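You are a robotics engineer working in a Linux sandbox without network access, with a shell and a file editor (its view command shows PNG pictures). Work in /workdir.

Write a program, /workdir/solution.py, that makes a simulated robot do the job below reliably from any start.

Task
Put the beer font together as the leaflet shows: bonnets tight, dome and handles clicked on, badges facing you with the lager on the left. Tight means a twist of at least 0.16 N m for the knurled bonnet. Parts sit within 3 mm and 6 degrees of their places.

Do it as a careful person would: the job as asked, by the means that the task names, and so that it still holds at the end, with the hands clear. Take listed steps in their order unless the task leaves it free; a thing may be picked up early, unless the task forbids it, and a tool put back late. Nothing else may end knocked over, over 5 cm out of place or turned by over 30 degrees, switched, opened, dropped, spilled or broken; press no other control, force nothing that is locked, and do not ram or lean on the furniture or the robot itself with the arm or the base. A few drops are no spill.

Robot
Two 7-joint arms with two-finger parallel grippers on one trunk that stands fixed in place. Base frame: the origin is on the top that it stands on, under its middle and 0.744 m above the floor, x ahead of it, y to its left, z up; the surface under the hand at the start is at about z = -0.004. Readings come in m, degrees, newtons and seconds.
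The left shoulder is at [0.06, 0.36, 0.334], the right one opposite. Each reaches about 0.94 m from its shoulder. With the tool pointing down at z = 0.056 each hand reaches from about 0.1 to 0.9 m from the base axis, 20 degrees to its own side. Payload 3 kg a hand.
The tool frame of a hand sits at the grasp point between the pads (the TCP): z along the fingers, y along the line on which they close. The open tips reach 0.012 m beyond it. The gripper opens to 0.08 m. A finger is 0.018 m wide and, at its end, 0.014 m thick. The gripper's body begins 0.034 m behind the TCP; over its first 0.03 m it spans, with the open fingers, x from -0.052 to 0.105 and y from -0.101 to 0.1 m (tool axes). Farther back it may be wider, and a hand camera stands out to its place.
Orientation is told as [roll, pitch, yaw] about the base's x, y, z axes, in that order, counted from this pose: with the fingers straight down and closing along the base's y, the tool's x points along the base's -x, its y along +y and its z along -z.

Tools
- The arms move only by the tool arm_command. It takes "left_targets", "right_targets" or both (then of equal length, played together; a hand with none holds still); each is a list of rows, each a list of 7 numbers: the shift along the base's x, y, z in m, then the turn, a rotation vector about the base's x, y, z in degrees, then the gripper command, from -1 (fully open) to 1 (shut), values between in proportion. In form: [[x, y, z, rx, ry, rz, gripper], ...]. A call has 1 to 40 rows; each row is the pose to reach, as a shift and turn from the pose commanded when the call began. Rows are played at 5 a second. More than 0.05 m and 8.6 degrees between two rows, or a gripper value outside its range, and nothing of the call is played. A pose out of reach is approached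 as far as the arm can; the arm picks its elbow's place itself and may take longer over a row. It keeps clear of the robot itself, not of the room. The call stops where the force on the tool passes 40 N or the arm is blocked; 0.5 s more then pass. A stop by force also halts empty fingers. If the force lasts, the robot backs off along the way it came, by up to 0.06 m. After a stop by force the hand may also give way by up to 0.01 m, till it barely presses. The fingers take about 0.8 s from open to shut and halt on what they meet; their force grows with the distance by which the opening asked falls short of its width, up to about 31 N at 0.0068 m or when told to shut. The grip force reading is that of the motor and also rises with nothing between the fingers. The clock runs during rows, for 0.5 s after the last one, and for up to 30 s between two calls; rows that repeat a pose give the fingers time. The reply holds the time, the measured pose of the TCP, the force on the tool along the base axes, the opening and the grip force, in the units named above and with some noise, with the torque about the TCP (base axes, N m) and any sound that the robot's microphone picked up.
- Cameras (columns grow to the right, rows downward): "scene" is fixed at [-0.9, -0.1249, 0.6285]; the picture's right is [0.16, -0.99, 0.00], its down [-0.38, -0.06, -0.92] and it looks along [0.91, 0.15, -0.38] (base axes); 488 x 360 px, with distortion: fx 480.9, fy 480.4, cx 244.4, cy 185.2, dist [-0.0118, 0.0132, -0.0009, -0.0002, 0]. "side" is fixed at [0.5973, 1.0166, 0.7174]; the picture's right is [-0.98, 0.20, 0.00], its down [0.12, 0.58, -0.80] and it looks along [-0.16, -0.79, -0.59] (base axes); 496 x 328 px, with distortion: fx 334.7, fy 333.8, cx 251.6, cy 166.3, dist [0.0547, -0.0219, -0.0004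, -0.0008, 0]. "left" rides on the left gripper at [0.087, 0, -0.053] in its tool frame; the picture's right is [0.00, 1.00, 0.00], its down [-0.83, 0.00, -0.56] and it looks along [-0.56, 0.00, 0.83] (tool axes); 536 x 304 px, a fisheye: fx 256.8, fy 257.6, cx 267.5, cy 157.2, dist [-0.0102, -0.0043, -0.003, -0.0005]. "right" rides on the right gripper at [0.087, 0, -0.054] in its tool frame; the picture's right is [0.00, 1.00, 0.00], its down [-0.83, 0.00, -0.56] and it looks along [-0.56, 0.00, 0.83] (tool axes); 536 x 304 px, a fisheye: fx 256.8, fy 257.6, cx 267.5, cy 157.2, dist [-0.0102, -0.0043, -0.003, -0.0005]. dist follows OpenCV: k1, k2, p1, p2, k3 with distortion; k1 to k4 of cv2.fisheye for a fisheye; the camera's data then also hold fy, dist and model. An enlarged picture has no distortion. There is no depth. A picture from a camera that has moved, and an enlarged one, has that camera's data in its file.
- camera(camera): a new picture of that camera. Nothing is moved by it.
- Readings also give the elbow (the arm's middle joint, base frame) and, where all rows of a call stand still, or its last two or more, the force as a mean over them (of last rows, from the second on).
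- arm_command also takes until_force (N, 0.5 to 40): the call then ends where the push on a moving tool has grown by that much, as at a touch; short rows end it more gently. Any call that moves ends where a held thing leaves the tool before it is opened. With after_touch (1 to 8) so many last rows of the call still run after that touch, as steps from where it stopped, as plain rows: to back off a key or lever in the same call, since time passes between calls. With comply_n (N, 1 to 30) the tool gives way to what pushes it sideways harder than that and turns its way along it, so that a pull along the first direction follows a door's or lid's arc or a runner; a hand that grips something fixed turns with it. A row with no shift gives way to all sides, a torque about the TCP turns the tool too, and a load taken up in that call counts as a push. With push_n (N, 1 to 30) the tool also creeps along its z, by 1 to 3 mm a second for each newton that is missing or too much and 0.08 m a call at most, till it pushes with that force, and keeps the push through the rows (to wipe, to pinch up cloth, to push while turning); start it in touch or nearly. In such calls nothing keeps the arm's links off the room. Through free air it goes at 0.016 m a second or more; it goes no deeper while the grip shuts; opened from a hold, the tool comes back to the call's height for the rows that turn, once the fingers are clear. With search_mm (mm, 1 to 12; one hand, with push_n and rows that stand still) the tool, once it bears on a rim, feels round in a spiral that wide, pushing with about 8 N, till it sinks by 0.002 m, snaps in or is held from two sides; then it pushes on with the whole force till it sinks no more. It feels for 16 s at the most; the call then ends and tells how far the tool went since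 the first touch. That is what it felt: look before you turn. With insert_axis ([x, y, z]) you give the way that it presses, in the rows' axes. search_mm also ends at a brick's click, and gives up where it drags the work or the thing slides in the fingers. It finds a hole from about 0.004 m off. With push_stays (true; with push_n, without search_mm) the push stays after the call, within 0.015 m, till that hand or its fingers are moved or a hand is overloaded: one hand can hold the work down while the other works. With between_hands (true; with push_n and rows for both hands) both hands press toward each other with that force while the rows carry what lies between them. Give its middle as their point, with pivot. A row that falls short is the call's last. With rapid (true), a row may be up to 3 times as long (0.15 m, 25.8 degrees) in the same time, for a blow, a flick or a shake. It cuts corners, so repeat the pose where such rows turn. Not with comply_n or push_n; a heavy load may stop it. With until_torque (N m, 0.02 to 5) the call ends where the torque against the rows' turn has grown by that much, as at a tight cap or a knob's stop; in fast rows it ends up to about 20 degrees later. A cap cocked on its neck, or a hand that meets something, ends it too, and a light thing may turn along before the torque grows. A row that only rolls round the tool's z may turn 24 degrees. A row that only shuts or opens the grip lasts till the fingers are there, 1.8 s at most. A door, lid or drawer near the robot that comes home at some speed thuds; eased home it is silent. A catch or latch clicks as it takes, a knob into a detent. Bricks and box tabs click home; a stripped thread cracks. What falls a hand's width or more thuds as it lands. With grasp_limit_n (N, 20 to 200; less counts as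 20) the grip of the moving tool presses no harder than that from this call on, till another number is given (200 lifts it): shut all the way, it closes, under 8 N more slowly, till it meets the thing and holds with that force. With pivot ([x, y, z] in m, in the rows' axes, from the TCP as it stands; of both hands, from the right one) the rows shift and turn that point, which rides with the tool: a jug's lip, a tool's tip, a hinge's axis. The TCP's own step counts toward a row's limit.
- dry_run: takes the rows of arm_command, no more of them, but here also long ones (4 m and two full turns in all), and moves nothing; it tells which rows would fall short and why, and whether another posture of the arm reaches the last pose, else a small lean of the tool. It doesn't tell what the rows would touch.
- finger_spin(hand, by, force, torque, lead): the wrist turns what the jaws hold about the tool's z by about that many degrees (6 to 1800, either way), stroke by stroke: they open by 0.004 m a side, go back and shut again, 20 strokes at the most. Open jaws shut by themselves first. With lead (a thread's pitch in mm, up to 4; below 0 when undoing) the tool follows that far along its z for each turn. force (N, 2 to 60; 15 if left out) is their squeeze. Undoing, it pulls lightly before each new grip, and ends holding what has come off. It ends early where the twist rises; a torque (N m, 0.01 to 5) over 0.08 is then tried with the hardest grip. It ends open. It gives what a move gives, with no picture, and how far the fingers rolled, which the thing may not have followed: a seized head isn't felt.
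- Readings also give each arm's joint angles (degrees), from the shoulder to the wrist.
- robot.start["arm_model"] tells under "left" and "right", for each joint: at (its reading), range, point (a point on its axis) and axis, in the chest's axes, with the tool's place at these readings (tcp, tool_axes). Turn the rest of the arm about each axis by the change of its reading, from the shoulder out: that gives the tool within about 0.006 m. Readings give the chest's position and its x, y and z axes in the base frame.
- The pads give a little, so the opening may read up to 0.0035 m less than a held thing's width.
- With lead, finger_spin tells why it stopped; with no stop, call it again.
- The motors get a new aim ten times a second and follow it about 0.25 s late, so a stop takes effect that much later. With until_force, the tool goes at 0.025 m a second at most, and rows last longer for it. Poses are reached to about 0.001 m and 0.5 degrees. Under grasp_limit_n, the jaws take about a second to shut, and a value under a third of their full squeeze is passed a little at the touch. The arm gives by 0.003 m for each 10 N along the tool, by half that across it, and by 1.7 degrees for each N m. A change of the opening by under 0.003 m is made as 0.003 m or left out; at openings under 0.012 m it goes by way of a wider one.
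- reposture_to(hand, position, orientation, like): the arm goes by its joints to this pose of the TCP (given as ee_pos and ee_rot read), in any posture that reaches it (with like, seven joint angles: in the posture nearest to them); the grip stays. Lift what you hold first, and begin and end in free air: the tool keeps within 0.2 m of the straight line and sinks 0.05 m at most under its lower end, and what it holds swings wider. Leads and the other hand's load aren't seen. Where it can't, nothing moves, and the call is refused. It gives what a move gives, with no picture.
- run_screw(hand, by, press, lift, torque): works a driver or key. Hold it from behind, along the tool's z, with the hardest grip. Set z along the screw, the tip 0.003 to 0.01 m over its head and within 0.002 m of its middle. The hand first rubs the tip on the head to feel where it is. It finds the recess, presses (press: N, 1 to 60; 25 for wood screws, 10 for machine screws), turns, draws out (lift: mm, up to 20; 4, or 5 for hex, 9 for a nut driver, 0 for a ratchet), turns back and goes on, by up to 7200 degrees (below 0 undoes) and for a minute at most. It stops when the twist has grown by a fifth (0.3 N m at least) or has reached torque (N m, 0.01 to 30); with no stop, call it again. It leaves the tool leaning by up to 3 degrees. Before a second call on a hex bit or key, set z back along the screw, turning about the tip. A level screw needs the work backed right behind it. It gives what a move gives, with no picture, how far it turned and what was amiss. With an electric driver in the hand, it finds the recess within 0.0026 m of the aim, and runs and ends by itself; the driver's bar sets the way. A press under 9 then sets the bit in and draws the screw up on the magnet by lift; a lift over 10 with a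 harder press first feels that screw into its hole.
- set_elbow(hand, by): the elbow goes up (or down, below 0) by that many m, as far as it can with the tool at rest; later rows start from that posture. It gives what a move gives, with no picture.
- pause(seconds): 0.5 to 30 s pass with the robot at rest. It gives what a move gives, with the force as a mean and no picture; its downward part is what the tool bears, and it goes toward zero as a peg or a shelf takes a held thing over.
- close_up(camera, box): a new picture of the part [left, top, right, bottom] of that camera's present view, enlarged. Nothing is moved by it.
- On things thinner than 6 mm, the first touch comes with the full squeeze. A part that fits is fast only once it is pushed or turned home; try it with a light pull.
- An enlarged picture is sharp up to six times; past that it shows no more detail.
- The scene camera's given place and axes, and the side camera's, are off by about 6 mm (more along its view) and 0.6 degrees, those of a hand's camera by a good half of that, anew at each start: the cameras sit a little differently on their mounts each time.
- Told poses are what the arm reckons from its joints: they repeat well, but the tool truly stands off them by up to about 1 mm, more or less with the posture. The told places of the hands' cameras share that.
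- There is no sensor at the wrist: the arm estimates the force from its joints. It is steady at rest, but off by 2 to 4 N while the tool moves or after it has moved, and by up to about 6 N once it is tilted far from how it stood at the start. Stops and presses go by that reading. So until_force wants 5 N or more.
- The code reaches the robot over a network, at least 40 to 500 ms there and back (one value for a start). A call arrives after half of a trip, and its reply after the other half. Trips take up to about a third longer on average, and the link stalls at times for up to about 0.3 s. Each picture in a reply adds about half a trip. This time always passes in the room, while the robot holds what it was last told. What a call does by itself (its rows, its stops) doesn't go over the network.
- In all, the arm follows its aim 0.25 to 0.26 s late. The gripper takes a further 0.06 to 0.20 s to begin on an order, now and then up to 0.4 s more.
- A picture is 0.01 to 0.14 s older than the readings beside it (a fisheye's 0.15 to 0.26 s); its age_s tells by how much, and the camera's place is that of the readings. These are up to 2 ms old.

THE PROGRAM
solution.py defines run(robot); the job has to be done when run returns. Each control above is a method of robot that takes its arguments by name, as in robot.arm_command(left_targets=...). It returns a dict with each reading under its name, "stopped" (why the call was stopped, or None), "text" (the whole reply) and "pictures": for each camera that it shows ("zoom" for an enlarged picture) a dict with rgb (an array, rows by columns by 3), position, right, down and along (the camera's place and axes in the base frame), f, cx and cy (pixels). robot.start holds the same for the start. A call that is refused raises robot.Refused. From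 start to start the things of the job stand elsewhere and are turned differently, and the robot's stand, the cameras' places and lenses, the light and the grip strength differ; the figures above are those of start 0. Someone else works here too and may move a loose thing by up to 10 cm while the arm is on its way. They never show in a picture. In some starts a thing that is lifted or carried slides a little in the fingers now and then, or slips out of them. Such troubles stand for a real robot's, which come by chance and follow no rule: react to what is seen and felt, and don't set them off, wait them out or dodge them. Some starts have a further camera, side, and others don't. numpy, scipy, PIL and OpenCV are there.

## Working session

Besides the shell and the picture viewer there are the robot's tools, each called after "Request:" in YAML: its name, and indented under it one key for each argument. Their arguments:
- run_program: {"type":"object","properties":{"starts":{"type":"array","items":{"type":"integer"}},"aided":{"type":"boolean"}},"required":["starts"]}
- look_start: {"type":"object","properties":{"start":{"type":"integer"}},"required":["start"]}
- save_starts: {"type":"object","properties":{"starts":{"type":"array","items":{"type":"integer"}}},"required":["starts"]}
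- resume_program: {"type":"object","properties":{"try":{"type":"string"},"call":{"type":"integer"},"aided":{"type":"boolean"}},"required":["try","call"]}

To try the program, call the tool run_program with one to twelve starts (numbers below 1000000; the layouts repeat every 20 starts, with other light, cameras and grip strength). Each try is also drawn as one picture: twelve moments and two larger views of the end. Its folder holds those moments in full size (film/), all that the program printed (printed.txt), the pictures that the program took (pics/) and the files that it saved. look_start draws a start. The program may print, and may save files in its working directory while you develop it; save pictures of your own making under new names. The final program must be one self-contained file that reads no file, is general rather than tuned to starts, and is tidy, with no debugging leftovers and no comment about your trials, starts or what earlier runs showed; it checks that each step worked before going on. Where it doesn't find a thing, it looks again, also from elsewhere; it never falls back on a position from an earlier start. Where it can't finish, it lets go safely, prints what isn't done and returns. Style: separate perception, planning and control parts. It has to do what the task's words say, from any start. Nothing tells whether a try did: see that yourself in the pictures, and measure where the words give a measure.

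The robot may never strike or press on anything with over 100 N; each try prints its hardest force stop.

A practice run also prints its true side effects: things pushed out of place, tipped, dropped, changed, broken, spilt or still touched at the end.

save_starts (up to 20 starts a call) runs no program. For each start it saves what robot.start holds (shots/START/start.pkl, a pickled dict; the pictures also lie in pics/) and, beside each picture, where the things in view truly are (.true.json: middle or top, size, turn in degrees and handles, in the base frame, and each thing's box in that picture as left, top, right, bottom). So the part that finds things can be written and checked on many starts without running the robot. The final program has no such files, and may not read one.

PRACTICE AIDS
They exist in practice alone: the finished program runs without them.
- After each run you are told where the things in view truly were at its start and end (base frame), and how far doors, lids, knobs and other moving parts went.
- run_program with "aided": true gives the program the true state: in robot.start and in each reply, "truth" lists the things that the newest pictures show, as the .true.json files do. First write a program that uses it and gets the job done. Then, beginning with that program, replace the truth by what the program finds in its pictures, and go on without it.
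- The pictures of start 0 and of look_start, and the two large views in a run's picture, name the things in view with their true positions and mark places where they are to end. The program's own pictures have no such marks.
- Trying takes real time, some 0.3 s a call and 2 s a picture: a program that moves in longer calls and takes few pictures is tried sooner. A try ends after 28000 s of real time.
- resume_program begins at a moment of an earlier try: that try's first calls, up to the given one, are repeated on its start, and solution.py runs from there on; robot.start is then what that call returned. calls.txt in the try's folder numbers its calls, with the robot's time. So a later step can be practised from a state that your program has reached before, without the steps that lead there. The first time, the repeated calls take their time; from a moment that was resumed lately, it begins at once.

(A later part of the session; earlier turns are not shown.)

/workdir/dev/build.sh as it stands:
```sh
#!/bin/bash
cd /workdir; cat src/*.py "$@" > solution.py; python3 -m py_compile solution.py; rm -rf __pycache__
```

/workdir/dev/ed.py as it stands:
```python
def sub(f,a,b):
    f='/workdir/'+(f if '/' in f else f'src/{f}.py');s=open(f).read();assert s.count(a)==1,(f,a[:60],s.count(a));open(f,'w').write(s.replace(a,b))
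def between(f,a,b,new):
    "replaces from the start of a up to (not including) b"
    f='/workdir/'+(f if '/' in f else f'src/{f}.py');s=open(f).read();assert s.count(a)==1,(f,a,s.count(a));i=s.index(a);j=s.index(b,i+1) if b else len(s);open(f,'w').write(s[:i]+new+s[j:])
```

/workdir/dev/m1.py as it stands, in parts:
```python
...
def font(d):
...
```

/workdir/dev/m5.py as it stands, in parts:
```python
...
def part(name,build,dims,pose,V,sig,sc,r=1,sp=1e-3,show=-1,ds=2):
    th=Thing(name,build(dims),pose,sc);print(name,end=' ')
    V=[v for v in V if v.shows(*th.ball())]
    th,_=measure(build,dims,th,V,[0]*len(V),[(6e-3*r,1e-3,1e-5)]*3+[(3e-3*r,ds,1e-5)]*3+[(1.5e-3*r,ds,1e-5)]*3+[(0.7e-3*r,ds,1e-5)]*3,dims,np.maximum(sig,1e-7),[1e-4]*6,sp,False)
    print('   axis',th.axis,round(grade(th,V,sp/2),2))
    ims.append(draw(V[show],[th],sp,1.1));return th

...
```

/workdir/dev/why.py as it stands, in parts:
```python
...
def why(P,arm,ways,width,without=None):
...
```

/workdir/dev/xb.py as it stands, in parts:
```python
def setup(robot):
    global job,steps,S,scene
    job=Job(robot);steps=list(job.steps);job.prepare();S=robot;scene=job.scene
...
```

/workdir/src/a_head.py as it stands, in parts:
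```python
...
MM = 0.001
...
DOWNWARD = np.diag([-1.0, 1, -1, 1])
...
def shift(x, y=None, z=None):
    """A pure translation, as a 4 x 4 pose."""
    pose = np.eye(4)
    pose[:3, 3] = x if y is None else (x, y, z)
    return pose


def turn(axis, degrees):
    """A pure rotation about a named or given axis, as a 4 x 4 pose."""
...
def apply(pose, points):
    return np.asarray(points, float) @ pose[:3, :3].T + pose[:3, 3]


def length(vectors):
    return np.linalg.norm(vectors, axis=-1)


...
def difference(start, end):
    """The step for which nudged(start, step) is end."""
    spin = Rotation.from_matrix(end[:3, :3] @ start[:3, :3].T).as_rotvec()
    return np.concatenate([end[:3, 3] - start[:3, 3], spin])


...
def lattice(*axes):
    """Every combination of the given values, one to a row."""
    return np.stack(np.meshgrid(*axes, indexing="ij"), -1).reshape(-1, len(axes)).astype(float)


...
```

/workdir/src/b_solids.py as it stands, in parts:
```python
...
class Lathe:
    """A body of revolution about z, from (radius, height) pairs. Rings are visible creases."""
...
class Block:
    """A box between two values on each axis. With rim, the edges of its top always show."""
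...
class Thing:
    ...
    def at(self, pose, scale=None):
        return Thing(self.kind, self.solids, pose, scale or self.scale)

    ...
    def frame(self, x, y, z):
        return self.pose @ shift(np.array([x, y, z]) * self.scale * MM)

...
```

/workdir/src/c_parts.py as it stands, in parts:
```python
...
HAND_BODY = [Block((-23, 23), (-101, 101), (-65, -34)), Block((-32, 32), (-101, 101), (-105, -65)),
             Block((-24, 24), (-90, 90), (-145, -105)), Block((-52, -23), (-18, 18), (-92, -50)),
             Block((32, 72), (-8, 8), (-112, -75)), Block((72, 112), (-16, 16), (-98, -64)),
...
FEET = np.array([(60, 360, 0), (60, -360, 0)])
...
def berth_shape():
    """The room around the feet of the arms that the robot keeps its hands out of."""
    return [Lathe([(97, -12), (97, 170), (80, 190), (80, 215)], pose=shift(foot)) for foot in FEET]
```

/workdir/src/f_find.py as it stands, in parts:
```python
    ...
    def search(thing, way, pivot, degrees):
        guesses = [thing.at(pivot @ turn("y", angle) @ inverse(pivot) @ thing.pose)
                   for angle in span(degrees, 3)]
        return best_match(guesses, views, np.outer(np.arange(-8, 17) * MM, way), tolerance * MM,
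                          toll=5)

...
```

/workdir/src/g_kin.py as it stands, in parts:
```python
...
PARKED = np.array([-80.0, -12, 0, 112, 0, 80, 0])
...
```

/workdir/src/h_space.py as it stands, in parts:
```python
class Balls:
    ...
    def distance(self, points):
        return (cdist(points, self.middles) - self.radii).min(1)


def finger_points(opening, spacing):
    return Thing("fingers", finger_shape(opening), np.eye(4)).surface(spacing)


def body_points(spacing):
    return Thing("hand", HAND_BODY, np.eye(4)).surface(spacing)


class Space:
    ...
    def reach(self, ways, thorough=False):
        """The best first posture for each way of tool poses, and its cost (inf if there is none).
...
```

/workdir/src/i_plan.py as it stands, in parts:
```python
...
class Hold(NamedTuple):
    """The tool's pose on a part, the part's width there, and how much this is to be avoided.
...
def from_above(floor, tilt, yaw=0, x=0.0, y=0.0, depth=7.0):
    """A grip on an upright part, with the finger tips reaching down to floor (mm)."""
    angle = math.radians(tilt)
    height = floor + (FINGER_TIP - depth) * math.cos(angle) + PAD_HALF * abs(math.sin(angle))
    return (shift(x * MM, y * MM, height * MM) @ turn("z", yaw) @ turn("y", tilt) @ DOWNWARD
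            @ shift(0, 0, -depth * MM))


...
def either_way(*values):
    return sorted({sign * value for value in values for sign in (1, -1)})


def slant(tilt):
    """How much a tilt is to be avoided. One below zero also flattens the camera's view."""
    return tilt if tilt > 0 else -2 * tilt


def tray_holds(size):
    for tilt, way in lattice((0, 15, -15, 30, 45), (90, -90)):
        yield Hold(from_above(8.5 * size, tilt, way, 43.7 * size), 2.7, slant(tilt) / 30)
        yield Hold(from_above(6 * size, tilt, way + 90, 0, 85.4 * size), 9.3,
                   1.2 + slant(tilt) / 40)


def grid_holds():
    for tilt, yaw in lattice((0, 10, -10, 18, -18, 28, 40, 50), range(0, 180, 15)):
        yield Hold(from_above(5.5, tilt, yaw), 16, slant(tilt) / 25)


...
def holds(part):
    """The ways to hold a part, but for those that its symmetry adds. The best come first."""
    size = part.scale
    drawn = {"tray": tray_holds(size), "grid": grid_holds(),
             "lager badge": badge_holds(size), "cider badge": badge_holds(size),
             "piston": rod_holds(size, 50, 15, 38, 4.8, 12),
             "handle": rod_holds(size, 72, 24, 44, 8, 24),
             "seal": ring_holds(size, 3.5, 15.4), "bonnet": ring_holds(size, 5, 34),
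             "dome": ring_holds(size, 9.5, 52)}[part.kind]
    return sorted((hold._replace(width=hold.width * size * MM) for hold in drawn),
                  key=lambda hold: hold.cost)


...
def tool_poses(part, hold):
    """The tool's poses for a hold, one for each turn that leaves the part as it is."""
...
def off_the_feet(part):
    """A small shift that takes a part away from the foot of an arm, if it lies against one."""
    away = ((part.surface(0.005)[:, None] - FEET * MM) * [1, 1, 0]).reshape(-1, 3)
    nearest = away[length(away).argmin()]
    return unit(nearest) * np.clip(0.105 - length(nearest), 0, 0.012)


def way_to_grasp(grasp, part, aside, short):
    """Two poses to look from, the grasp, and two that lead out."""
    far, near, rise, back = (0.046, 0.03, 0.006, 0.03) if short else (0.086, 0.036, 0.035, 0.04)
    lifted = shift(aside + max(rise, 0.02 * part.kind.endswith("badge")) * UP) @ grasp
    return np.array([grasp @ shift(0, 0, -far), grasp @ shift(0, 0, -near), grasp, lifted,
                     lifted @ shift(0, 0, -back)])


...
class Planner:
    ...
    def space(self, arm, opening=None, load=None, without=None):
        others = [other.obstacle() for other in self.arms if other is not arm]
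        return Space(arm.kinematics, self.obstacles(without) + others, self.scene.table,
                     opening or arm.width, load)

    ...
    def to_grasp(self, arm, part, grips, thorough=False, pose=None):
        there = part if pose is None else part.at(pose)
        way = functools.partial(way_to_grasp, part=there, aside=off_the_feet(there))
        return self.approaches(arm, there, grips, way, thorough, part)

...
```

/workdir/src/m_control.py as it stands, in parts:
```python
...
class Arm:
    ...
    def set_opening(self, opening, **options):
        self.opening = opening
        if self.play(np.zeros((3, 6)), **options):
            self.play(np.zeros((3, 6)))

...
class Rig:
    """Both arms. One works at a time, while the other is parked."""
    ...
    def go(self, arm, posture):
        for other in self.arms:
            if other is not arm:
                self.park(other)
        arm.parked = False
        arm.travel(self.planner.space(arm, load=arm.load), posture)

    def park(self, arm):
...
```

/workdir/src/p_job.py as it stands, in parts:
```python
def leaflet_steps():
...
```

```bash
cd /workdir/dev && python3 - <<'E'
from ed import *
between('i_plan','def tray_holds','def grid_holds','''def tray_holds(size):
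    for tilt, way, along in lattice((0, 15, -15, 30, -30, 45), (90, -90), either_way(0, 20, 45, 68)):
        yield Hold(from_above(8.5 * size, tilt, way, 43.7 * size, along * size), 2.7,
                   slant(tilt) / 35 + abs(along) / 60)
    for tilt, way in lattice((0, 15, -15, 30, 45), (0, 180)):
        yield Hold(from_above(6 * size, tilt, way, 0, 85.4 * size), 9.3, 1.2 + slant(tilt) / 40)


''')
sub('i_plan','''    return sorted((hold._replace(width=hold.width * size * MM) for hold in drawn),
                  key=lambda hold: hold.cost)''','''    body = body_points(0.02)
    return sorted((hold._replace(width=hold.width * size * MM) for hold in drawn
                   if part.distance(apply(part.pose @ hold.grip, body)).min() > 0.002),
                  key=lambda hold: hold.cost)''')
E
cat > t39.py <<'E'
from why import *
np.set_printoptions(suppress=True,precision=0,linewidth=150)
S,P=setup(7)
for p in S.loose:
    t=time.time();print(p.kind,len(holds(p)),round(time.time()-t,2))
ST=leaflet_steps()
for st in ST[:2]:
    p=[p for p in S.loose if p.kind==st.kind][0];S.loose.remove(p);S.fitted[st]=p.at(S.font.frame(*st.seat))
for p in [p for p in S.loose if p.kind=='seal']:
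    print(p.origin*1e3,length(p.origin*1e3-FEET[0]))
    for arm in P.arms:
      for h in holds(p):
        print(arm.side,tilt(h),why(P,arm,np.array([way_to_grasp(g,p,off_the_feet(p),True) for g in tool_poses(p,h)]),h.width,p))
E
python3 t39.py; head -50 xb.py; cat x5.py | head -40
```

```text
grid 96 0.01
tray 80 0.02
dome 10 0.0
lager badge 56 0.01
cider badge 56 0.01
seal 10 0.0
seal 10 0.0
bonnet 10 0.0
bonnet 10 0.0
piston 216 0.03
piston 216 0.03
handle 216 0.03
handle 216 0.03
[145. 257.  -1.] 133.26521132004603
left 0 {'B2:berth': 22, 'F2:berth': 14}
left 10 {'B2:berth': 18, 'F2:berth': 16, 'F1:berth': 2}
left -10 {'F2:berth': 16, 'B2:berth': 18, 'F1:berth': 2}
left 20 {'B2:berth': 16, 'F2:berth': 16, 'F1:berth': 4}
left -20 {'F2:berth': 16, 'B2:berth': 9, 'B2:grid': 6, 'B2:tray': 1, 'F1:berth': 4}
left 30 {'B2:berth': 15, 'F2:berth': 18, 'F1:berth': 3}
left -30 {'F2:berth': 14, 'F2:stand': 14, 'B2:berth': 2, 'B2:font': 5, 'F1:berth': 1}
left 40 {'F2:stand': 12, 'F2:berth': 16, 'F1:berth': 1, 'B2:berth': 7}
left 50 {'F2:stand': 12, 'F2:berth': 18, 'F1:berth': 1, 'B2:grid': 2, 'B2:font': 2, 'B2:tray': 1}
left 60 {'F2:stand': 14, 'F2:berth': 17, 'F1:berth': 1, 'B2:table': 1, 'F1:tray': 3}
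right 0 {'B2:arm': 4, 'F2:berth': 14, 'B2:berth': 18}
right 10 {'B2:berth': 18, 'F2:berth': 16, 'F1:berth': 2}
right -10 {'F2:berth': 16, 'B2:berth': 18, 'F1:berth': 2}
right 20 {'B2:berth': 16, 'F2:berth': 16, 'F1:berth': 4}
right -20 {'F2:berth': 16, 'B2:berth': 9, 'B2:grid': 6, 'B2:tray': 1, 'F1:berth': 4}
right 30 {'B2:berth': 15, 'F2:berth': 18, 'F1:berth': 3}
right -30 {'F2:berth': 14, 'F2:stand': 14, 'B2:berth': 2, 'B2:font': 5, 'F1:berth': 1}
right 40 {'F2:stand': 12, 'F2:berth': 16, 'F1:berth': 1, 'B2:berth': 7}
right 50 {'F2:stand': 12, 'F2:berth': 18, 'F1:berth': 1, 'B2:grid': 2, 'B2:font': 2, 'B2:tray': 1}
right 60 {'F2:stand': 14, 'F2:berth': 17, 'F1:berth': 1, 'B2:table': 1, 'F1:tray': 3}
[ 86. 241.  -2.] 122.29506209621884
left 0 {'F2:berth': 24, 'B2:berth': 12}
left 10 {'F2:berth': 24, 'F1:berth': 2, 'B2:berth': 10}
left -10 {'F2:berth': 24, 'B2:berth': 10, 'F1:berth': 2}
left 20 {'F2:berth': 26, 'F1:berth': 1, 'B2:berth': 9}
left -20 {'F2:berth': 26, 'B2:berth': 9, 'F1:berth': 1}
left 30 {'F2:berth': 26, 'B2:berth': 10}
left -30 {'F2:berth': 28, 'B2:stand': 1, 'B2:berth': 2, 'B2:font': 5}
left 40 {'F2:berth': 28, 'B2:berth': 8}
left 50 {'F2:berth': 28, 'B2:berth': 8}
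left 60 {'F2:berth': 28, 'B2:table': 8}
right 0 {'F2:berth': 24, 'B2:berth': 12}
right 10 {'F2:berth': 24, 'F1:berth': 2, 'B2:berth': 10}
right -10 {'F2:berth': 24, 'B2:berth': 10, 'F1:berth': 2}
right 20 {'F2:berth': 26, 'F1:berth': 1, 'B2:berth': 9}
right -20 {'F2:berth': 26, 'B2:berth': 9, 'F1:berth': 1}
right 30 {'F2:berth': 26, 'B2:berth': 10}
right -30 {'F2:berth': 28, 'B2:stand': 1, 'B2:berth': 2, 'B2:font': 5}
right 40 {'F2:berth': 28, 'B2:berth': 8}
right 50 {'F2:berth': 28, 'B2:berth': 8}
right 60 {'F2:berth': 28, 'B2:table': 8}
def setup(robot):
    global job,steps,S,scene
    job=Job(robot);steps=list(job.steps);job.prepare();S=robot;scene=job.scene
def tr(*ks): S.log('TRUE',[(x['centre'],x.get('tilt')) for k in ks for x in S.truth if k in x['name'] and x['centre'][2]>.1])
def over(arm,step):
        hold = Hold(inverse(arm.load.pose), arm.width + 0.002, 0)
        approach = job.planner.to_seat(arm, arm.load, [hold], step)[0]
        job.go(arm, approach.posture)
        target = scene.font.point(*step.seat[:2], step.mouth);views=[]
        for pose in approach.poses[:2]:
            arm.move(pose);views.append(arm.camera.view_of(target,.025));views[-1].hand.append(arm.load.at(arm.pose @ arm.load.pose))
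        seat = approach.poses[2] @ arm.load.pose
        job.check_load(arm)
        font = fit(scene.font, views, freedom(1.5, 0.05), (2.5, 1.5, 0.8, 0.5), scene.fitted)
        seat[:3,3]=font.point(*step.seat[:2],step.mouth)
        return seat@inverse(arm.load.pose),font

_i0=_install
def _install(S):
    _i0(S);p0=Job.prepare
    def prepare(self):
        p0(self);sc=self.rig.scene;st=self.steps.pop(0);s=[p for p in sc.loose if p.kind=='seal'][0];sc.loose.remove(s);sc.fitted[st]=s.at(sc.font.frame(*st.seat))
    Job.prepare=prepare
```

```bash
cd /workdir && grep -l dry_run dev/*.py; grep -rh "dry\|fall short\|would" runs/*/printed.txt | sort | uniq | cut -c1-400 | head -12; grep -h REFUSED runs/*/log.txt | cut -c1-330 | awk '{$3="";print}' | sed 's/\[[^]]*\]//g' | sed 's/[0-9.]\+/N/g' | sort | uniq -c | sort -rn | head
```

```text
dev/x3.py
dry [[0.3, 0, 0.02], [-0.1, 0, 0.02]] [ 0.  0. 90.]  row 2 (row 2: the arm would meet the robot's body; short by 0.236 m and 0.0 degrees; no clear posture reaches the last po 0.6
dry [[0.3, 0, 0.02], [-0.1, 0, 0.02]] [0. 0. 0.]  row 2 (row 2: the arm would meet the robot's body; short by 0.243 m and 0.0 degrees; no clear posture reaches the last po 0.4
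dry [[0.3, 0, 0.15], [-0.1, 0, 0.15]] [ 0.  0. 90.]  row 2 (row 2: the arm would meet the robot's body; short by 0.2 m and 0.0 degrees; no clear posture reaches the last pose 0.4
dry [[0.3, 0, 0.15], [-0.1, 0, 0.15]] [0. 0. 0.]  row 2 (row 2: the arm would meet the robot's body; short by 0.203 m and 0.0 degrees; no clear posture reaches the last po 0.4
dry [[0.3, 0, 0.3], [-0.1, 0, 0.3]] [ 0.  0. 90.]  row 2 (row 2: the arm would meet the robot's body; short by 0.166 m and 0.0 degrees; no clear posture reaches the last po 0.4
dry [[0.3, 0, 0.3], [-0.1, 0, 0.3]] [0. 0. 0.]  row 2 (row 2: the arm would meet the robot's body; short by 0.172 m and 0.0 degrees; no clear posture reaches the last po 0.4
dry [[0.3, 0, 0.45], [-0.1, 0, 0.45]] [ 0.  0. 90.]  row 2 (row 2: the arm would meet the robot's body; short by 0.133 m and 0.0 degrees; no clear posture reaches the last po 0.4
dry [[0.3, 0, 0.45], [-0.1, 0, 0.45]] [0. 0. 0.]  row 2 (row 2: the arm would meet the robot's body; short by 0.136 m and 0.0 degrees; no clear posture reaches the last po 0.4
dry [[0.5, -0.36, 0.02], [0.1, -0.36, 0.02]] [  0.   0. 179.]  row 2 (row 2: the arm would meet the robot's body; short by 0.114 m and 0.0 degrees; no clear posture reaches the last po 0.5
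dry [[0.5, -0.36, 0.02], [0.1, -0.36, 0.02]] [  0. -25. 179.]  row 2 (row 2: joint 4, 7 at its end (1 is at the shoulder); short by 0.129 m and 0.0 degrees; no clear posture reaches th 0.5
dry [[0.5, -0.36, 0.02], [0.1, -0.36, 0.02]] [ 0.  0. 90.]  row 2 (row 2: joint 4, 6 at its end (1 is at the shoulder); short by 0.171 m and 0.0 degrees; no clear posture reaches th 0.4
dry [[0.5, -0.36, 0.02], [0.1, -0.36, 0.02]] [ 0. 25.  0.]  row 2 (row 2: the arm would meet the robot's body; short by 0.134 m and 0.0 degrees; no clear posture reaches the last po 0.5
     84 REFUSED reposture_to    it found no way there; nothing moved
```

```bash
cd /workdir && grep -h "^dry" runs/*/printed.txt | cut -c1-170 | tail -22; cat dev/x3.py | head -40; grep -l "^dry" runs/*/printed.txt
```

```text
dry [[0.3, 0, 0.02], [-0.1, 0, 0.02]] [ 0.  0. 90.]  row 2 (row 2: the arm would meet the robot's body; short by 0.236 m and 0.0 degrees; no clear posture reaches the las
dry [[0.3, 0, 0.15], [-0.1, 0, 0.15]] [0. 0. 0.]  row 2 (row 2: the arm would meet the robot's body; short by 0.203 m and 0.0 degrees; no clear posture reaches the last p
dry [[0.3, 0, 0.15], [-0.1, 0, 0.15]] [ 0.  0. 90.]  row 2 (row 2: the arm would meet the robot's body; short by 0.2 m and 0.0 degrees; no clear posture reaches the last 
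dry [[0.3, 0, 0.3], [-0.1, 0, 0.3]] [0. 0. 0.]  row 2 (row 2: the arm would meet the robot's body; short by 0.172 m and 0.0 degrees; no clear posture reaches the last po 
dry [[0.3, 0, 0.3], [-0.1, 0, 0.3]] [ 0.  0. 90.]  row 2 (row 2: the arm would meet the robot's body; short by 0.166 m and 0.0 degrees; no clear posture reaches the last 
dry [[0.3, 0, 0.45], [-0.1, 0, 0.45]] [0. 0. 0.]  row 2 (row 2: the arm would meet the robot's body; short by 0.136 m and 0.0 degrees; no clear posture reaches the last p
dry [[0.3, 0, 0.45], [-0.1, 0, 0.45]] [ 0.  0. 90.]  row 2 (row 2: the arm would meet the robot's body; short by 0.133 m and 0.0 degrees; no clear posture reaches the las
dry [[0.5, -0.36, 0.02], [0.1, -0.36, 0.02]] [0. 0. 0.]  row 2 (row 2: joint 4, 6 at its end (1 is at the shoulder); short by 0.171 m and 0.0 degrees; no clear posture re
dry [[0.5, -0.36, 0.02], [0.1, -0.36, 0.02]] [ 0.  0. 90.]  row 2 (row 2: joint 4, 6 at its end (1 is at the shoulder); short by 0.171 m and 0.0 degrees; no clear posture
dry [[0.5, -0.36, 0.02], [0.1, -0.36, 0.02]] [  0.   0. 179.]  row 2 (row 2: the arm would meet the robot's body; short by 0.114 m and 0.0 degrees; no clear posture reach
dry [[0.5, -0.36, 0.02], [0.1, -0.36, 0.02]] [ 0. 25.  0.]  row 2 (row 2: the arm would meet the robot's body; short by 0.134 m and 0.0 degrees; no clear posture reaches 
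dry [[0.5, -0.36, 0.02], [0.1, -0.36, 0.02]] [  0. -25. 179.]  row 2 (row 2: joint 4, 7 at its end (1 is at the shoulder); short by 0.129 m and 0.0 degrees; no clear post
dry [[0.5, -0.36, 0.2], [0.1, -0.36, 0.2]] [0. 0. 0.]  row 2 (row 2: the arm would meet the robot's body; short by 0.217 m and 0.0 degrees; no clear posture reaches the l
dry [[0.5, -0.36, 0.2], [0.1, -0.36, 0.2]] [ 0.  0. 90.]  row 2 (row 2: the arm would meet the robot's body; short by 0.216 m and 0.0 degrees; no clear posture reaches th
dry [[0.5, -0.36, 0.2], [0.1, -0.36, 0.2]] [  0.   0. 179.]  row 2 (row 2: the arm would meet the robot's body; short by 0.217 m and 0.0 degrees; no clear posture reaches
dry [[0.5, -0.36, 0.2], [0.1, -0.36, 0.2]] [ 0. 25.  0.]  row 2 (row 2: the arm would meet the robot's body; short by 0.135 m and 0.0 degrees; no clear posture reaches th
dry [[0.5, -0.36, 0.2], [0.1, -0.36, 0.2]] [  0. -25. 179.]  row 2 (row 2: joint 2, 4 at its end (1 is at the shoulder); short by 0.104 m and 0.0 degrees; no clear postur
dry [[0.5, -0.36, 0.4], [0.1, -0.36, 0.4]] [0. 0. 0.]  row 2 (row 2: joint 2 at its end (1 is at the shoulder); short by 0.033 m and 0.0 degrees; no clear posture reaches
dry [[0.5, -0.36, 0.4], [0.1, -0.36, 0.4]] [ 0.  0. 90.]  row 2 (row 2: the arm would meet the robot's body; short by 0.059 m and 0.0 degrees; no clear posture reaches th
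dry [[0.5, -0.36, 0.4], [0.1, -0.36, 0.4]] [  0.   0. 179.]  row 2 (row 2: joint 2 at its end (1 is at the shoulder); short by 0.035 m and 0.0 degrees; no clear posture r
dry [[0.5, -0.36, 0.4], [0.1, -0.36, 0.4]] [ 0. 25.  0.]  row 2 (row 2: the arm would meet the robot's body; short by 0.009 m and 0.0 degrees; no clear posture reaches th
dry [[0.5, -0.36, 0.4], [0.1, -0.36, 0.4]] [  0. -25. 179.]  row 2 (row 2: the arm would meet the robot's body; short by 0.009 m and 0.0 degrees; no clear posture reaches
def _go(self):
    self.prepare();rig=self.rig;P=rig.planner;first=[1];out=[]
    def pose(c,d,b,z,yaw): return shift(c[0]+d*math.cos(math.radians(b)),c[1]+d*math.sin(math.radians(b)),z)@turn('z',b+yaw)@DOWNWARD
    L,R=rig.arms
    for arm,name,c,b,zs in ((L,'own',(0.06,0.36),35,(0.07,0.2)),(R,'other',(0.06,0.36),-25,(0.07,0.2)),(L,'pole',(0,0),40,(0.07,0.2))):
        for z in zs:
            for yaw in (90,0,180):
                d0=0.27 if name!='pole' else 0.25
                if name=='pole': b=0;d0=0.2;z=max(z,0.1) if z<0.1 else 0.3;z=0.07 if z<0.2 else z
                sp=P.space(arm);q,cost=sp.reach(pose(c,d0,b,z,yaw)[None,None])
                try:
                    if not np.isfinite(cost[0]): raise Setback('ik')
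                    rig.go(arm,q[0])
                except Setback as e: print(name,z,yaw,'no',e);continue
                rows=[[*difference(arm.pose,pose(c,d0-0.005*k,b,z,yaw))[:3].tolist(),0,0,0,-1] for k in range(1,37)]
                r=arm.robot.dry_run(**{arm.side+'_targets':rows})
                print(name,z,yaw,d0,r['text'][:330 if first else 130].replace('\n','|'));first=[]
                last=None
                for d in np.arange(d0-0.02,0.09,-0.01):
                    qq,ok=arm.kinematics.solve(pose(c,d,b,z,yaw)[None],arm.posture[None])
                    g=(round(d,3),sp.tool_gap(pose(c,d,b,z,yaw)[None]).round(3)[0]*1e3,sp.arm_gap(qq).round(3)[0]*1e3,qq[0].round().tolist())
                    if not ok[0]: print('  ik',g);break
                    try:
                        if not arm.reposture(qq[0]): print('  refused',g,'last',last and last[:3]);break
                    except Setback as e: print('  stop',g,e);break
                    last=g
Job.run=_go
runs/006_start8/printed.txt
```

```bash
cd /workdir && cat > dev/x6.py <<'E'
import re
def run(robot):
    rig=Rig(robot);L,R=rig.arms;PARKED[0]=-120;rig.park(L);out=[]
    c=(0.06,0.36)
    def pose(d,b,z,yaw,tilt): return shift(c[0]+d*math.cos(math.radians(b)),c[1]+d*math.sin(math.radians(b)),z)@turn('z',b)@turn('y',tilt)@turn('z',yaw)@DOWNWARD
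    for opening in (0.024,):
      R.set_opening(opening)
      for yaw in (0,180,90,45,135):
        q,cost=rig.planner.space(R).reach(pose(.33,-50,.36,yaw,25)[None,None],True)
        if not np.isfinite(cost[0]): print('noik',yaw);continue
        rig.go(R,q[0])
        for b in (-50,-75):
         for z in (0.008,0.06):
          for tilt in (10,25,40,60,80):
            if b==-75 and z>.01: continue
            P=[pose(.24,b,z,yaw,tilt),pose(.04,b,z,yaw,tilt)]
            rows=[[*difference(R.aim,p)[:3].tolist(),*np.degrees(difference(R.aim,p)[3:]).tolist(),1-2*opening/.08] for p in P]
            try: t=robot.dry_run(right_targets=rows)['text']
            except robot.Refused as e: print('ref',e);continue
            m=re.search(r'row 2: ([^;]*); short by ([0-9.]+) m and ([0-9.]+)',t)
            if not m: print(yaw,b,z,tilt,t[:200]);continue
            d=.04+float(m[2]);T=pose(d,b,z,yaw,tilt);o=[]
            for pts in (finger_points(opening,.003),body_points(.004)):
                w=apply(T,pts);r=length(w[:,:2]-c);i=r.argmin();o.append((round(r[i]*1e3),round(w[i,2]*1e3),(pts[i]*1e3).round().tolist()))
            print(yaw,b,z,tilt,'R1' if 'row 1:' in t else '',m[1][-12:],m[3],round(d*1e3),o)
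E
dev/build.sh dev/x6.py
```

```text
(no output)
```

Request:
run_program:
  starts: [7]
  aided: true

```text
start 7: the program ran to its end; ended at 42 s after 83 calls; force stops 0; side effects: none; picture: runs/032_start7/film.png
truly, at the start (base frame, m): steel drip tray middle [0.484, 0.402, 0.011], turned -180.0 degrees; black drip grid middle [-0.127, 0.113, 0.009], turned -157.0 degrees; red seat seal middle [0.145, 0.257, 0.003], turned -25.0 degrees; white piston middle [0.277, -0.212, 0.025], turned -170.0 degrees; yellow lager badge middle [0.08, -0.059, 0.04], turned -130.0 degrees; red seat seal middle [0.086, 0.24, 0.003], turned -125.0 degrees; white piston middle [0.139, -0.215, 0.006], turned -127.0 degrees; green cider badge middle [0.013, -0.14, 0.04], turned -130.0 degrees; knurled bonnet middle [0.335, 0.312, 0.007], turned -75.0 degrees; black tap handle middle [0.262, -0.183, 0.011], turned -53.0 degrees; knurled bonnet middle [0.406, 0.188, 0.007], turned -84.0 degrees; black tap handle middle [0.162, -0.131, 0.019], turned -84.0 degrees; copper dome cap middle [0.279, 0.416, 0.013], turned -23.0 degrees; pillar candle middle [0.632, -0.331, 0.17], turned 50.0 degrees; font leaflet middle [0.641, 0.178, 0.126], turned -130.0 degrees; pillar candle middle [0.548, -0.431, 0.162], turned 50.0 degrees
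truly, at the end (base frame, m): steel drip tray middle [0.484, 0.402, 0.011], turned -180.0 degrees; black drip grid middle [-0.127, 0.113, 0.009], turned -157.0 degrees; red seat seal middle [0.145, 0.257, 0.003], turned -25.0 degrees; white piston middle [0.277, -0.212, 0.025], turned -170.0 degrees; yellow lager badge middle [0.08, -0.059, 0.04], turned -130.0 degrees; red seat seal middle [0.086, 0.24, 0.003], turned -125.0 degrees; white piston middle [0.139, -0.215, 0.006], turned -127.0 degrees; green cider badge middle [0.013, -0.14, 0.04], turned -130.0 degrees; knurled bonnet middle [0.335, 0.312, 0.007], turned -75.0 degrees; black tap handle middle [0.262, -0.183, 0.011], turned -53.0 degrees; knurled bonnet middle [0.406, 0.188, 0.007], turned -84.0 degrees; black tap handle middle [0.162, -0.131, 0.019], turned -84.0 degrees; copper dome cap middle [0.279, 0.416, 0.013], turned -23.0 degrees
, [32.0, 101.0, -65.0])]
45 -50 0.06 25  robot's body 0.0 143 [(116, 60, [9.0, 26.0, 12.0]), (95, 128, [23.0, 101.0, -34.0])]
45 -50 0.06 40  robot's body 0.0 131 [(105, 67, [9.0, 26.0, 12.0]), (102, 142, [23.0, 101.0, -34.0])]
45 -50 0.06 60  robot's body 0.0 128 [(106, 75, [9.0, 26.0, 12.0]), (126, 153, [23.0, 101.0, -34.0])]
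45 -50 0.06 80  robot's body 0.0 121 [(106, 82, [9.0, 26.0, 12.0]), (147, 122, [23.0, 57.0, -34.0])]
45 -75 0.008 10  robot's body 0.0 160 [(130, 30, [10.0, 39.0, -16.0]), (93, 88, [32.0, 101.0, -65.0])]
45 -75 0.008 25  he other arm 0.0 151 [(124, 8, [9.0, 26.0, 12.0]), (102, 76, [23.0, 101.0, -34.0])]
45 -75 0.008 40  robot's body 0.0 126 [(100, 15, [9.0, 26.0, 12.0]), (98, 90, [23.0, 101.0, -34.0])]
45 -75 0.008 60  robot's body 0.0 112 [(90, 23, [9.0, 26.0, 12.0]), (112, 96, [23.0, 93.0, -34.0])]
45 -75 0.008 80  robot's body 0.0 115 [(100, 30, [9.0, 26.0, 12.0]), (141, 70, [23.0, 57.0, -34.0])]
135 -50 0.008 10  robot's body 0.0 159 [(129, 30, [-10.0, 39.0, -16.0]), (92, 88, [-32.0, 101.0, -65.0])]
135 -50 0.008 25  robot's body 0.0 144 [(117, 8, [-9.0, 26.0, 12.0]), (96, 76, [-23.0, 101.0, -34.0])]
135 -50 0.008 40  robot's body 0.0 125 [(99, 15, [-9.0, 26.0, 12.0]), (97, 90, [-23.0, 101.0, -34.0])]
135 -50 0.008 60  robot's body 0.0 113 [(91, 23, [-9.0, 26.0, 12.0]), (113, 96, [-23.0, 93.0, -34.0])]
135 -50 0.008 80  robot's body 0.0 115 [(100, 30, [-9.0, 26.0, 12.0]), (141, 70, [-23.0, 57.0, -34.0])]
135 -50 0.06 10  robot's body 0.0 159 [(129, 82, [-10.0, 39.0, -16.0]), (92, 140, [-32.0, 101.0, -65.0])]
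135 -50 0.06 25  robot's body 0.0 144 [(117, 60, [-9.0, 26.0, 12.0]), (96, 128, [-23.0, 101.0, -34.0])]
135 -50 0.06 40  robot's body 0.0 131 [(105, 67, [-9.0, 26.0, 12.0]), (102, 142, [-23.0, 101.0, -34.0])]
135 -50 0.06 60  robot's body 0.0 128 [(106, 75, [-9.0, 26.0, 12.0]), (126, 153, [-23.0, 101.0, -34.0])]
135 -50 0.06 80  robot's body 0.0 121 [(106, 82, [-9.0, 26.0, 12.0]), (147, 122, [-23.0, 57.0, -34.0])]
135 -75 0.008 10  robot's body 0.0 156 [(126, 30, [-10.0, 39.0, -16.0]), (89, 88, [-32.0, 101.0, -65.0])]
135 -75 0.008 25  he other arm 0.0 151 [(124, 8, [-9.0, 26.0, 12.0]), (102, 76, [-23.0, 101.0, -34.0])]
135 -75 0.008 40  robot's body 0.0 121 [(95, 15, [-9.0, 26.0, 12.0]), (94, 90, [-23.0, 101.0, -34.0])]
135 -75 0.008 60  robot's body 0.0 110 [(88, 23, [-9.0, 26.0, 12.0]), (110, 96, [-23.0, 93.0, -34.0])]
135 -75 0.008 80  robot's body 0.0 115 [(100, 30, [-9.0, 26.0, 12.0]), (141, 70, [-23.0, 57.0, -34.0])]
```

```bash
cd /workdir && head -50 runs/032_start7/printed.txt | sed 's/\.0\b//g'
```

```text
0 -50 0.008 10  robot's body 0 200 [(190, -2, [9, 12, 12]), (101, 90, [112, 2, -64])]
0 -50 0.008 25  robot's body 0 175 [(162, 1, [9, 12, 12]), (100, 96, [105, -2, -48])]
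0 -50 0.008 40  robot's body 0 146 [(132, 4, [9, 12, 12]), (96, 112, [105, -2, -48])]
0 -50 0.008 60  robot's body 0 110 [(96, 10, [9, 12, 12]), (99, 123, [105, -2, -48])]
0 -50 0.008 80  robot's body 0 74 [(62, 15, [9, -12, 12]), (103, 120, [105, -2, -48])]
0 -50 0.06 10  robot's body 0 200 [(190, 50, [9, 12, 12]), (101, 142, [112, 2, -64])]
0 -50 0.06 25  robot's body 0 171 [(158, 53, [9, -12, 12]), (96, 148, [105, -2, -48])]
0 -50 0.06 40  robot's body 0 119 [(105, 56, [9, -12, 12]), (69, 164, [105, -2, -48])]
0 -50 0.06 60  robot's body 0 120 [(106, 62, [9, -12, 12]), (109, 175, [105, -2, -48])]
0 -50 0.06 80  robot's body 0 118 [(105, 67, [9, -12, 12]), (147, 172, [105, -2, -48])]
0 -75 0.008 10  robot's body 0 199 [(189, -2, [9, -12, 12]), (100, 90, [112, -2, -64])]
0 -75 0.008 25  robot's body 0 174 [(161, 1, [9, 12, 12]), (99, 96, [105, -2, -48])]
0 -75 0.008 40  robot's body 0 146 [(132, 4, [9, -12, 12]), (96, 112, [105, -2, -48])]
0 -75 0.008 60  robot's body 0 110 [(96, 10, [9, -12, 12]), (99, 123, [105, -2, -48])]
0 -75 0.008 80  robot's body 0 73 [(61, 15, [9, 12, 12]), (102, 120, [105, -2, -48])]
180 -50 0.008 10  robot's body 0 149 [(139, -2, [-9, 12, 12]), (106, 66, [-52, 0, -50])]
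180 -50 0.008 25  robot's body 0 134 [(122, 1, [-9, -12, 12]), (108, 75, [-52, 0, -50])]
180 -50 0.008 40  robot's body 0 116 [(102, 4, [-9, 12, 12]), (108, 80, [-52, 0, -50])]
180 -50 0.008 60  robot's body 0 93 [(79, 10, [-9, 12, 12]), (110, 78, [-52, 0, -50])]
180 -50 0.008 80  robot's body 0 70 [(58, 15, [-9, 12, 12]), (100, 37, [-23, 2, -34])]
180 -50 0.06 10  robot's body 0 149 [(139, 50, [-9, 12, 12]), (106, 118, [-52, 0, -50])]
180 -50 0.06 25  robot's body 0 134 [(122, 53, [-9, -12, 12]), (108, 127, [-52, 0, -50])]
180 -50 0.06 40  robot's body 0 119 [(105, 56, [-9, 12, 12]), (111, 132, [-52, 0, -50])]
180 -50 0.06 60  robot's body 0 120 [(106, 62, [-9, 12, 12]), (137, 130, [-52, 0, -50])]
180 -50 0.06 80  robot's body 0 119 [(106, 67, [-9, 12, 12]), (149, 89, [-23, -2, -34])]
180 -75 0.008 10  robot's body 0 148 [(138, -2, [-9, 12, 12]), (105, 66, [-52, 0, -50])]
180 -75 0.008 25  he other arm 0 149 [(136, 1, [-9, 12, 12]), (123, 75, [-52, 0, -50])]
180 -75 0.008 40  robot's body 0 115 [(101, 4, [-9, -12, 12]), (107, 80, [-52, 0, -50])]
180 -75 0.008 60 right hand would fall short: row 1, 2 (row 1: the arm would meet the robot's body; short by 0.005 m and 1 degrees; no clear posture reaches the last pose from here)
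180 -75 0.008 80 right hand would fall short: row 1, 2 (row 1: the arm would meet the robot's body; short by 0.014 m and 2 degrees; no clear posture reaches the last pose from here)
90 -50 0.008 10  robot's body 0 196 [(160, 31, [0, 39, -16]), (102, 59, [0, 101, -34])]
90 -50 0.008 25  robot's body 0 179 [(150, 8, [0, 26, 12]), (102, 81, [0, 101, -34])]
90 -50 0.008 40  robot's body 0 155 [(127, 16, [0, 26, 12]), (99, 99, [0, 101, -34])]
90 -50 0.008 60  robot's body 0 121 [(98, 25, [0, 26, 12]), (100, 112, [0, 101, -34])]
90 -50 0.008 80  robot's body 0 121 [(105, 32, [0, 26, 12]), (137, 113, [0, 101, -34])]
90 -50 0.06 10  robot's body 0 196 [(160, 83, [0, 39, -16]), (102, 111, [0, 101, -34])]
90 -50 0.06 25  robot's body 0 179 [(150, 60, [0, 26, 12]), (102, 133, [0, 101, -34])]
90 -50 0.06 40  robot's body 0 155 [(127, 68, [0, 26, 12]), (99, 151, [0, 101, -34])]
90 -50 0.06 60  robot's body 0 129 [(106, 77, [0, 26, 12]), (108, 164, [0, 101, -34])]
90 -50 0.06 80  robot's body 0 123 [(107, 84, [0, 26, 12]), (139, 165, [0, 101, -34])]
90 -75 0.008 10  robot's body 0 196 [(160, 31, [0, 39, -16]), (102, 59, [0, 101, -34])]
90 -75 0.008 25  robot's body 0 177 [(148, 8, [0, 26, 12]), (100, 81, [0, 101, -34])]
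90 -75 0.008 40  robot's body 0 154 [(126, 16, [0, 26, 12]), (98, 99, [0, 101, -34])]
90 -75 0.008 60 right hand would fall short: row 1, 2 (row 1: the arm would meet the robot's body; short by 0.015 m and 2 degrees; no clear posture reaches the last pose from here)
90 -75 0.008 80 right hand would fall short: row 1, 2 (row 1: the arm would meet the robot's body; short by 0.021 m and 3 degrees; no clear posture reaches the last pose from here)
45 -50 0.008 10  robot's body 0 159 [(129, 30, [10, 39, -16]), (92, 88, [32, 101, -65])]
45 -50 0.008 25  robot's body 0 143 [(116, 8, [9, 26, 12]), (95, 76, [23, 101, -34])]
45 -50 0.008 40  robot's body 0 125 [(99, 15, [9, 26, 12]), (97, 90, [23, 101, -34])]
45 -50 0.008 60  robot's body 0 111 [(89, 23, [9, 26, 12]), (111, 96, [23, 93, -34])]
45 -50 0.008 80  robot's body 0 115 [(100, 30, [9, 26, 12]), (141, 70, [23, 57, -34])]
```

```bash
cd /workdir/dev && python3 - <<'E'
from ed import *
sub('c_parts','''    return [Lathe([(97, -12), (97, 170), (80, 190), (80, 215)], pose=shift(foot)) for foot in FEET]''','''    return [Lathe([(70, 18), (90, 24), (101, 34), (101, 152), (80, 168), (80, 215)], pose=shift(foot))
            for foot in FEET]''')
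sub('c_parts','Block((-52, -23), (-18, 18), (-92, -50))','Block((-54, -23), (-18, 18), (-92, -50))')
E
cat ../src/b_solids.py | sed -n 1,140p
cat > t39.py <<'E'
from why import *
np.set_printoptions(suppress=True,precision=0,linewidth=150)
S,P=setup(7);PARKED[0]=-120
ST=leaflet_steps()
for st in ST[:int(sys.argv[1])]:
    p=[p for p in S.loose if p.kind==st.kind][0];S.loose.remove(p);S.fitted[st]=p.at(S.font.frame(*st.seat))
for p in [p for p in S.loose if p.kind=='seal']:
    print(p.origin*1e3,length(p.origin*1e3-FEET[0]))
    L=[(t,k) for t in (-15,-20,-25,-30,35,45,52,60) for k in (0,15,-15,30,-30)]
    H=[Hold(from_above(1.5,t,depth=11),.0154+abs(k)*.0001,0,shift(0,0,.006+abs(k)*.0004)@turn('x',k)@shift(0,0,-.006)) for t,k in L]
    for arm in P.arms:
      for l,h,a in zip(L,H,P.to_grasp(arm,p,H,True)):
        if a.cost<99: print(arm.side,l,round(a.cost,1),a.posture,a.poses[2,:3,2]*100)
E
export OMP_NUM_THREADS=1 OPENBLAS_NUM_THREADS=1; (python3 t39.py 0 > o0.txt &  python3 t39.py 2 > o1.txt; wait); cat o0.txt o1.txt
```

```text
# ======================================================================================
# Shapes
# ======================================================================================

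def line_points(a, b, spacing):
    """Points along a straight edge, with the edge's direction at each."""
    count = int(round(length(b - a) / spacing))
    points = a + ((np.arange(count) + 0.5) / max(count, 1))[:, None] * (b - a)
    return points, np.tile(unit(b - a), (count, 1))


class Lathe:
    """A body of revolution about z, from (radius, height) pairs. Rings are visible creases."""

    def __init__(self, profile, rings=(), pose=None, outlined=True):
        self.profile = np.array(profile, float)
        self.rings = rings
        self.pose = np.eye(4) if pose is None else pose
        self.into = np.linalg.inv(self.pose)
        self.outlined = outlined
        self.cones = [(*a, *b) for a, b in zip(self.profile, self.profile[1:]) if b[1] > a[1]]

    @staticmethod
    def circle(radius, height, spacing):
        angles = np.linspace(0, 2 * math.pi, max(12, int(2 * math.pi * radius / spacing)), False)
        outward = np.stack([np.cos(angles), np.sin(angles), 0 * angles], 1)
        return outward * radius + height * UP, np.cross(UP, outward), outward

    def edges(self, eye, spacing):
        """Yields the points and directions of the edges that may show from the eye."""
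        for radius, height in self.rings:
            yield self.circle(radius, height, spacing)[:2]
        if not self.outlined:
            return
        closed = np.vstack([[0, self.profile[0, 1]], self.profile, [0, self.profile[-1, 1]]])
        for before, corner, after in zip(closed, closed[1:], closed[2:]):
            if corner[0] > 0 and tuple(corner) not in self.rings:
                points, along, outward = self.circle(*corner, spacing)
                faces = [((outward * side[1] - UP * side[0]) * (eye - points)).sum(1) > 0
                         for side in (corner - before, after - corner)]
                yield points[faces[0] != faces[1]], along[faces[0] != faces[1]]
        for r0, z0, r1, z1 in self.cones:
            cosine = (r0 + (r1 - r0) * (eye[2] - z0) / (z1 - z0)) / max(length(eye[:2]), 1e-6)
            for sign in (-1, 1) if abs(cosine) < 1 else ():
                angle = math.atan2(eye[1], eye[0]) + sign * math.acos(cosine)
                outward = np.array([math.cos(angle), math.sin(angle), 0])
                yield line_points(outward * r0 + UP * z0, outward * r1 + UP * z1, spacing)

    def hides(self, points, eye, skin):
        """Which points have this body, grown by skin, between them and the eye."""
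        hidden = np.zeros(len(points), bool)
        ray = eye - points
        rise = np.where(np.abs(ray[:, 2]) < 1e-9, 1e-9, ray[:, 2])
        for r0, z0, r1, z1 in self.cones:
            ends = (np.array([[z0 - skin], [z1 + skin]]) - points[:, 2]) / rise
            first, last = np.maximum(ends.min(0), 0), np.minimum(ends.max(0), 1)
            slope = (r1 - r0) / (z1 - z0)
            radius, growth = r0 + skin + slope * (points[:, 2] - z0), slope * rise
            a = (ray[:, :2] ** 2).sum(1) - growth ** 2
            b = (ray[:, :2] * points[:, :2]).sum(1) - radius * growth
            c = (points[:, :2] ** 2).sum(1) - radius ** 2
            for t in (first, last, np.clip(-b / np.maximum(a, 1e-9), first, last)):
                hidden |= (first < last) & (a * t * t + 2 * b * t + c < 0)
        return hidden

    def distance(self, points):
        radius, height = length(points[:, :2]), points[:, 2]
        nearest = np.full(len(points), np.inf)
        for r0, z0, r1, z1 in self.cones:
            level = np.clip(height, z0, z1)
            aside = np.maximum(radius - r0 - (r1 - r0) * (level - z0) / (z1 - z0), 0)
            nearest = np.minimum(nearest, np.hypot(aside, height - level))
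        return nearest

    def corners(self):
        radius = self.profile[:, 0].max()
        return lattice((-radius, radius), (-radius, radius), self.profile[[0, -1], 1])

    def surface(self, spacing):
        levels = [np.linspace((r0, z0), (r1, z1), int((z1 - z0) / spacing) + 2)
                  for r0, z0, r1, z1 in self.cones]
        return np.vstack([self.circle(*level, spacing)[0]
                          for level in np.unique(np.vstack(levels), axis=0)])


class Block:
    """A box between two values on each axis. With rim, the edges of its top always show."""

    def __init__(self, xs, ys, zs, rim=False, pose=None, outlined=True):
        self.bounds = np.sort(np.array([xs, ys, zs], float), 1).T
        self.rim = rim
        self.pose = np.eye(4) if pose is None else pose
        self.into = inverse(self.pose)
        self.outlined = outlined

    def edges(self, eye, spacing):
        facing = np.array([eye < self.bounds[0], eye > self.bounds[1]])
        for (along, u, v), i, j in itertools.product(((0, 1, 2), (1, 0, 2), (2, 0, 1)),
                                                     (0, 1), (0, 1)):
            on_rim = self.rim and along != 2 and j == 1
            if on_rim or (self.outlined and facing[i, u] != facing[j, v]):
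                ends = self.bounds.copy()
                ends[:, u], ends[:, v] = self.bounds[i, u], self.bounds[j, v]
                yield line_points(ends[0], ends[1], spacing)

    def hides(self, points, eye, skin):
        ray = eye - points
        grown = self.bounds + np.array([[-skin], [skin]])
        ends = (grown[:, None] - points) / np.where(np.abs(ray) < 1e-9, 1e-9, ray)
        return np.maximum(ends.min(0).max(1), 0) < np.minimum(ends.max(0).min(1), 1)

    def distance(self, points):
        return length(points - np.clip(points, *self.bounds))

    def corners(self):
        return lattice(*self.bounds.T)

    def surface(self, spacing):
        points = lattice(*(np.linspace(a, b, int((b - a) / spacing) + 2) for a, b in self.bounds.T))
        return points[(points[:, None] == self.bounds).any((1, 2))]


class Lines:
    """Straight edges that show on a body, each given by its two ends. They take up no room."""

    def __init__(self, ends):
        self.ends = np.array(ends, float)
        self.pose = self.into = np.eye(4)

    def edges(self, eye, spacing):
        return [line_points(a, b, spacing) for a, b in self.ends]

    def hides(self, points, eye, skin):
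        return np.zeros(len(points), bool)

    def distance(self, points):
        return np.full(len(points), np.inf)

    def corners(self):
[145. 257.  -1.] 133.26521132004603
right (-20, -15) 5.5 [  77.   33.    9.  122.   61.    5. -119.] [-11.  40. -91.]
right (-25, -15) 4.8 [  60.   37.   29.  122.   70.   -7. -125.] [-10.  47. -88.]
[ 86. 241.  -2.] 122.29506209621884
left (-30, 15) 8.2 [ 13. -62. 104. 170.  69.  79. 101.] [ -4.  55. -84.]
right (-25, -15) 7.0 [ 56.  28.  34. 139.  31. -13. -82.] [ -9.  48. -87.]
right (-30, 15) 8.8 [ 52.  43.  43. 133.  41. -29. -31.] [ -4.  55. -84.]
[145. 257.  -1.] 133.26521132004603
[ 86. 241.  -2.] 122.29506209621884
```

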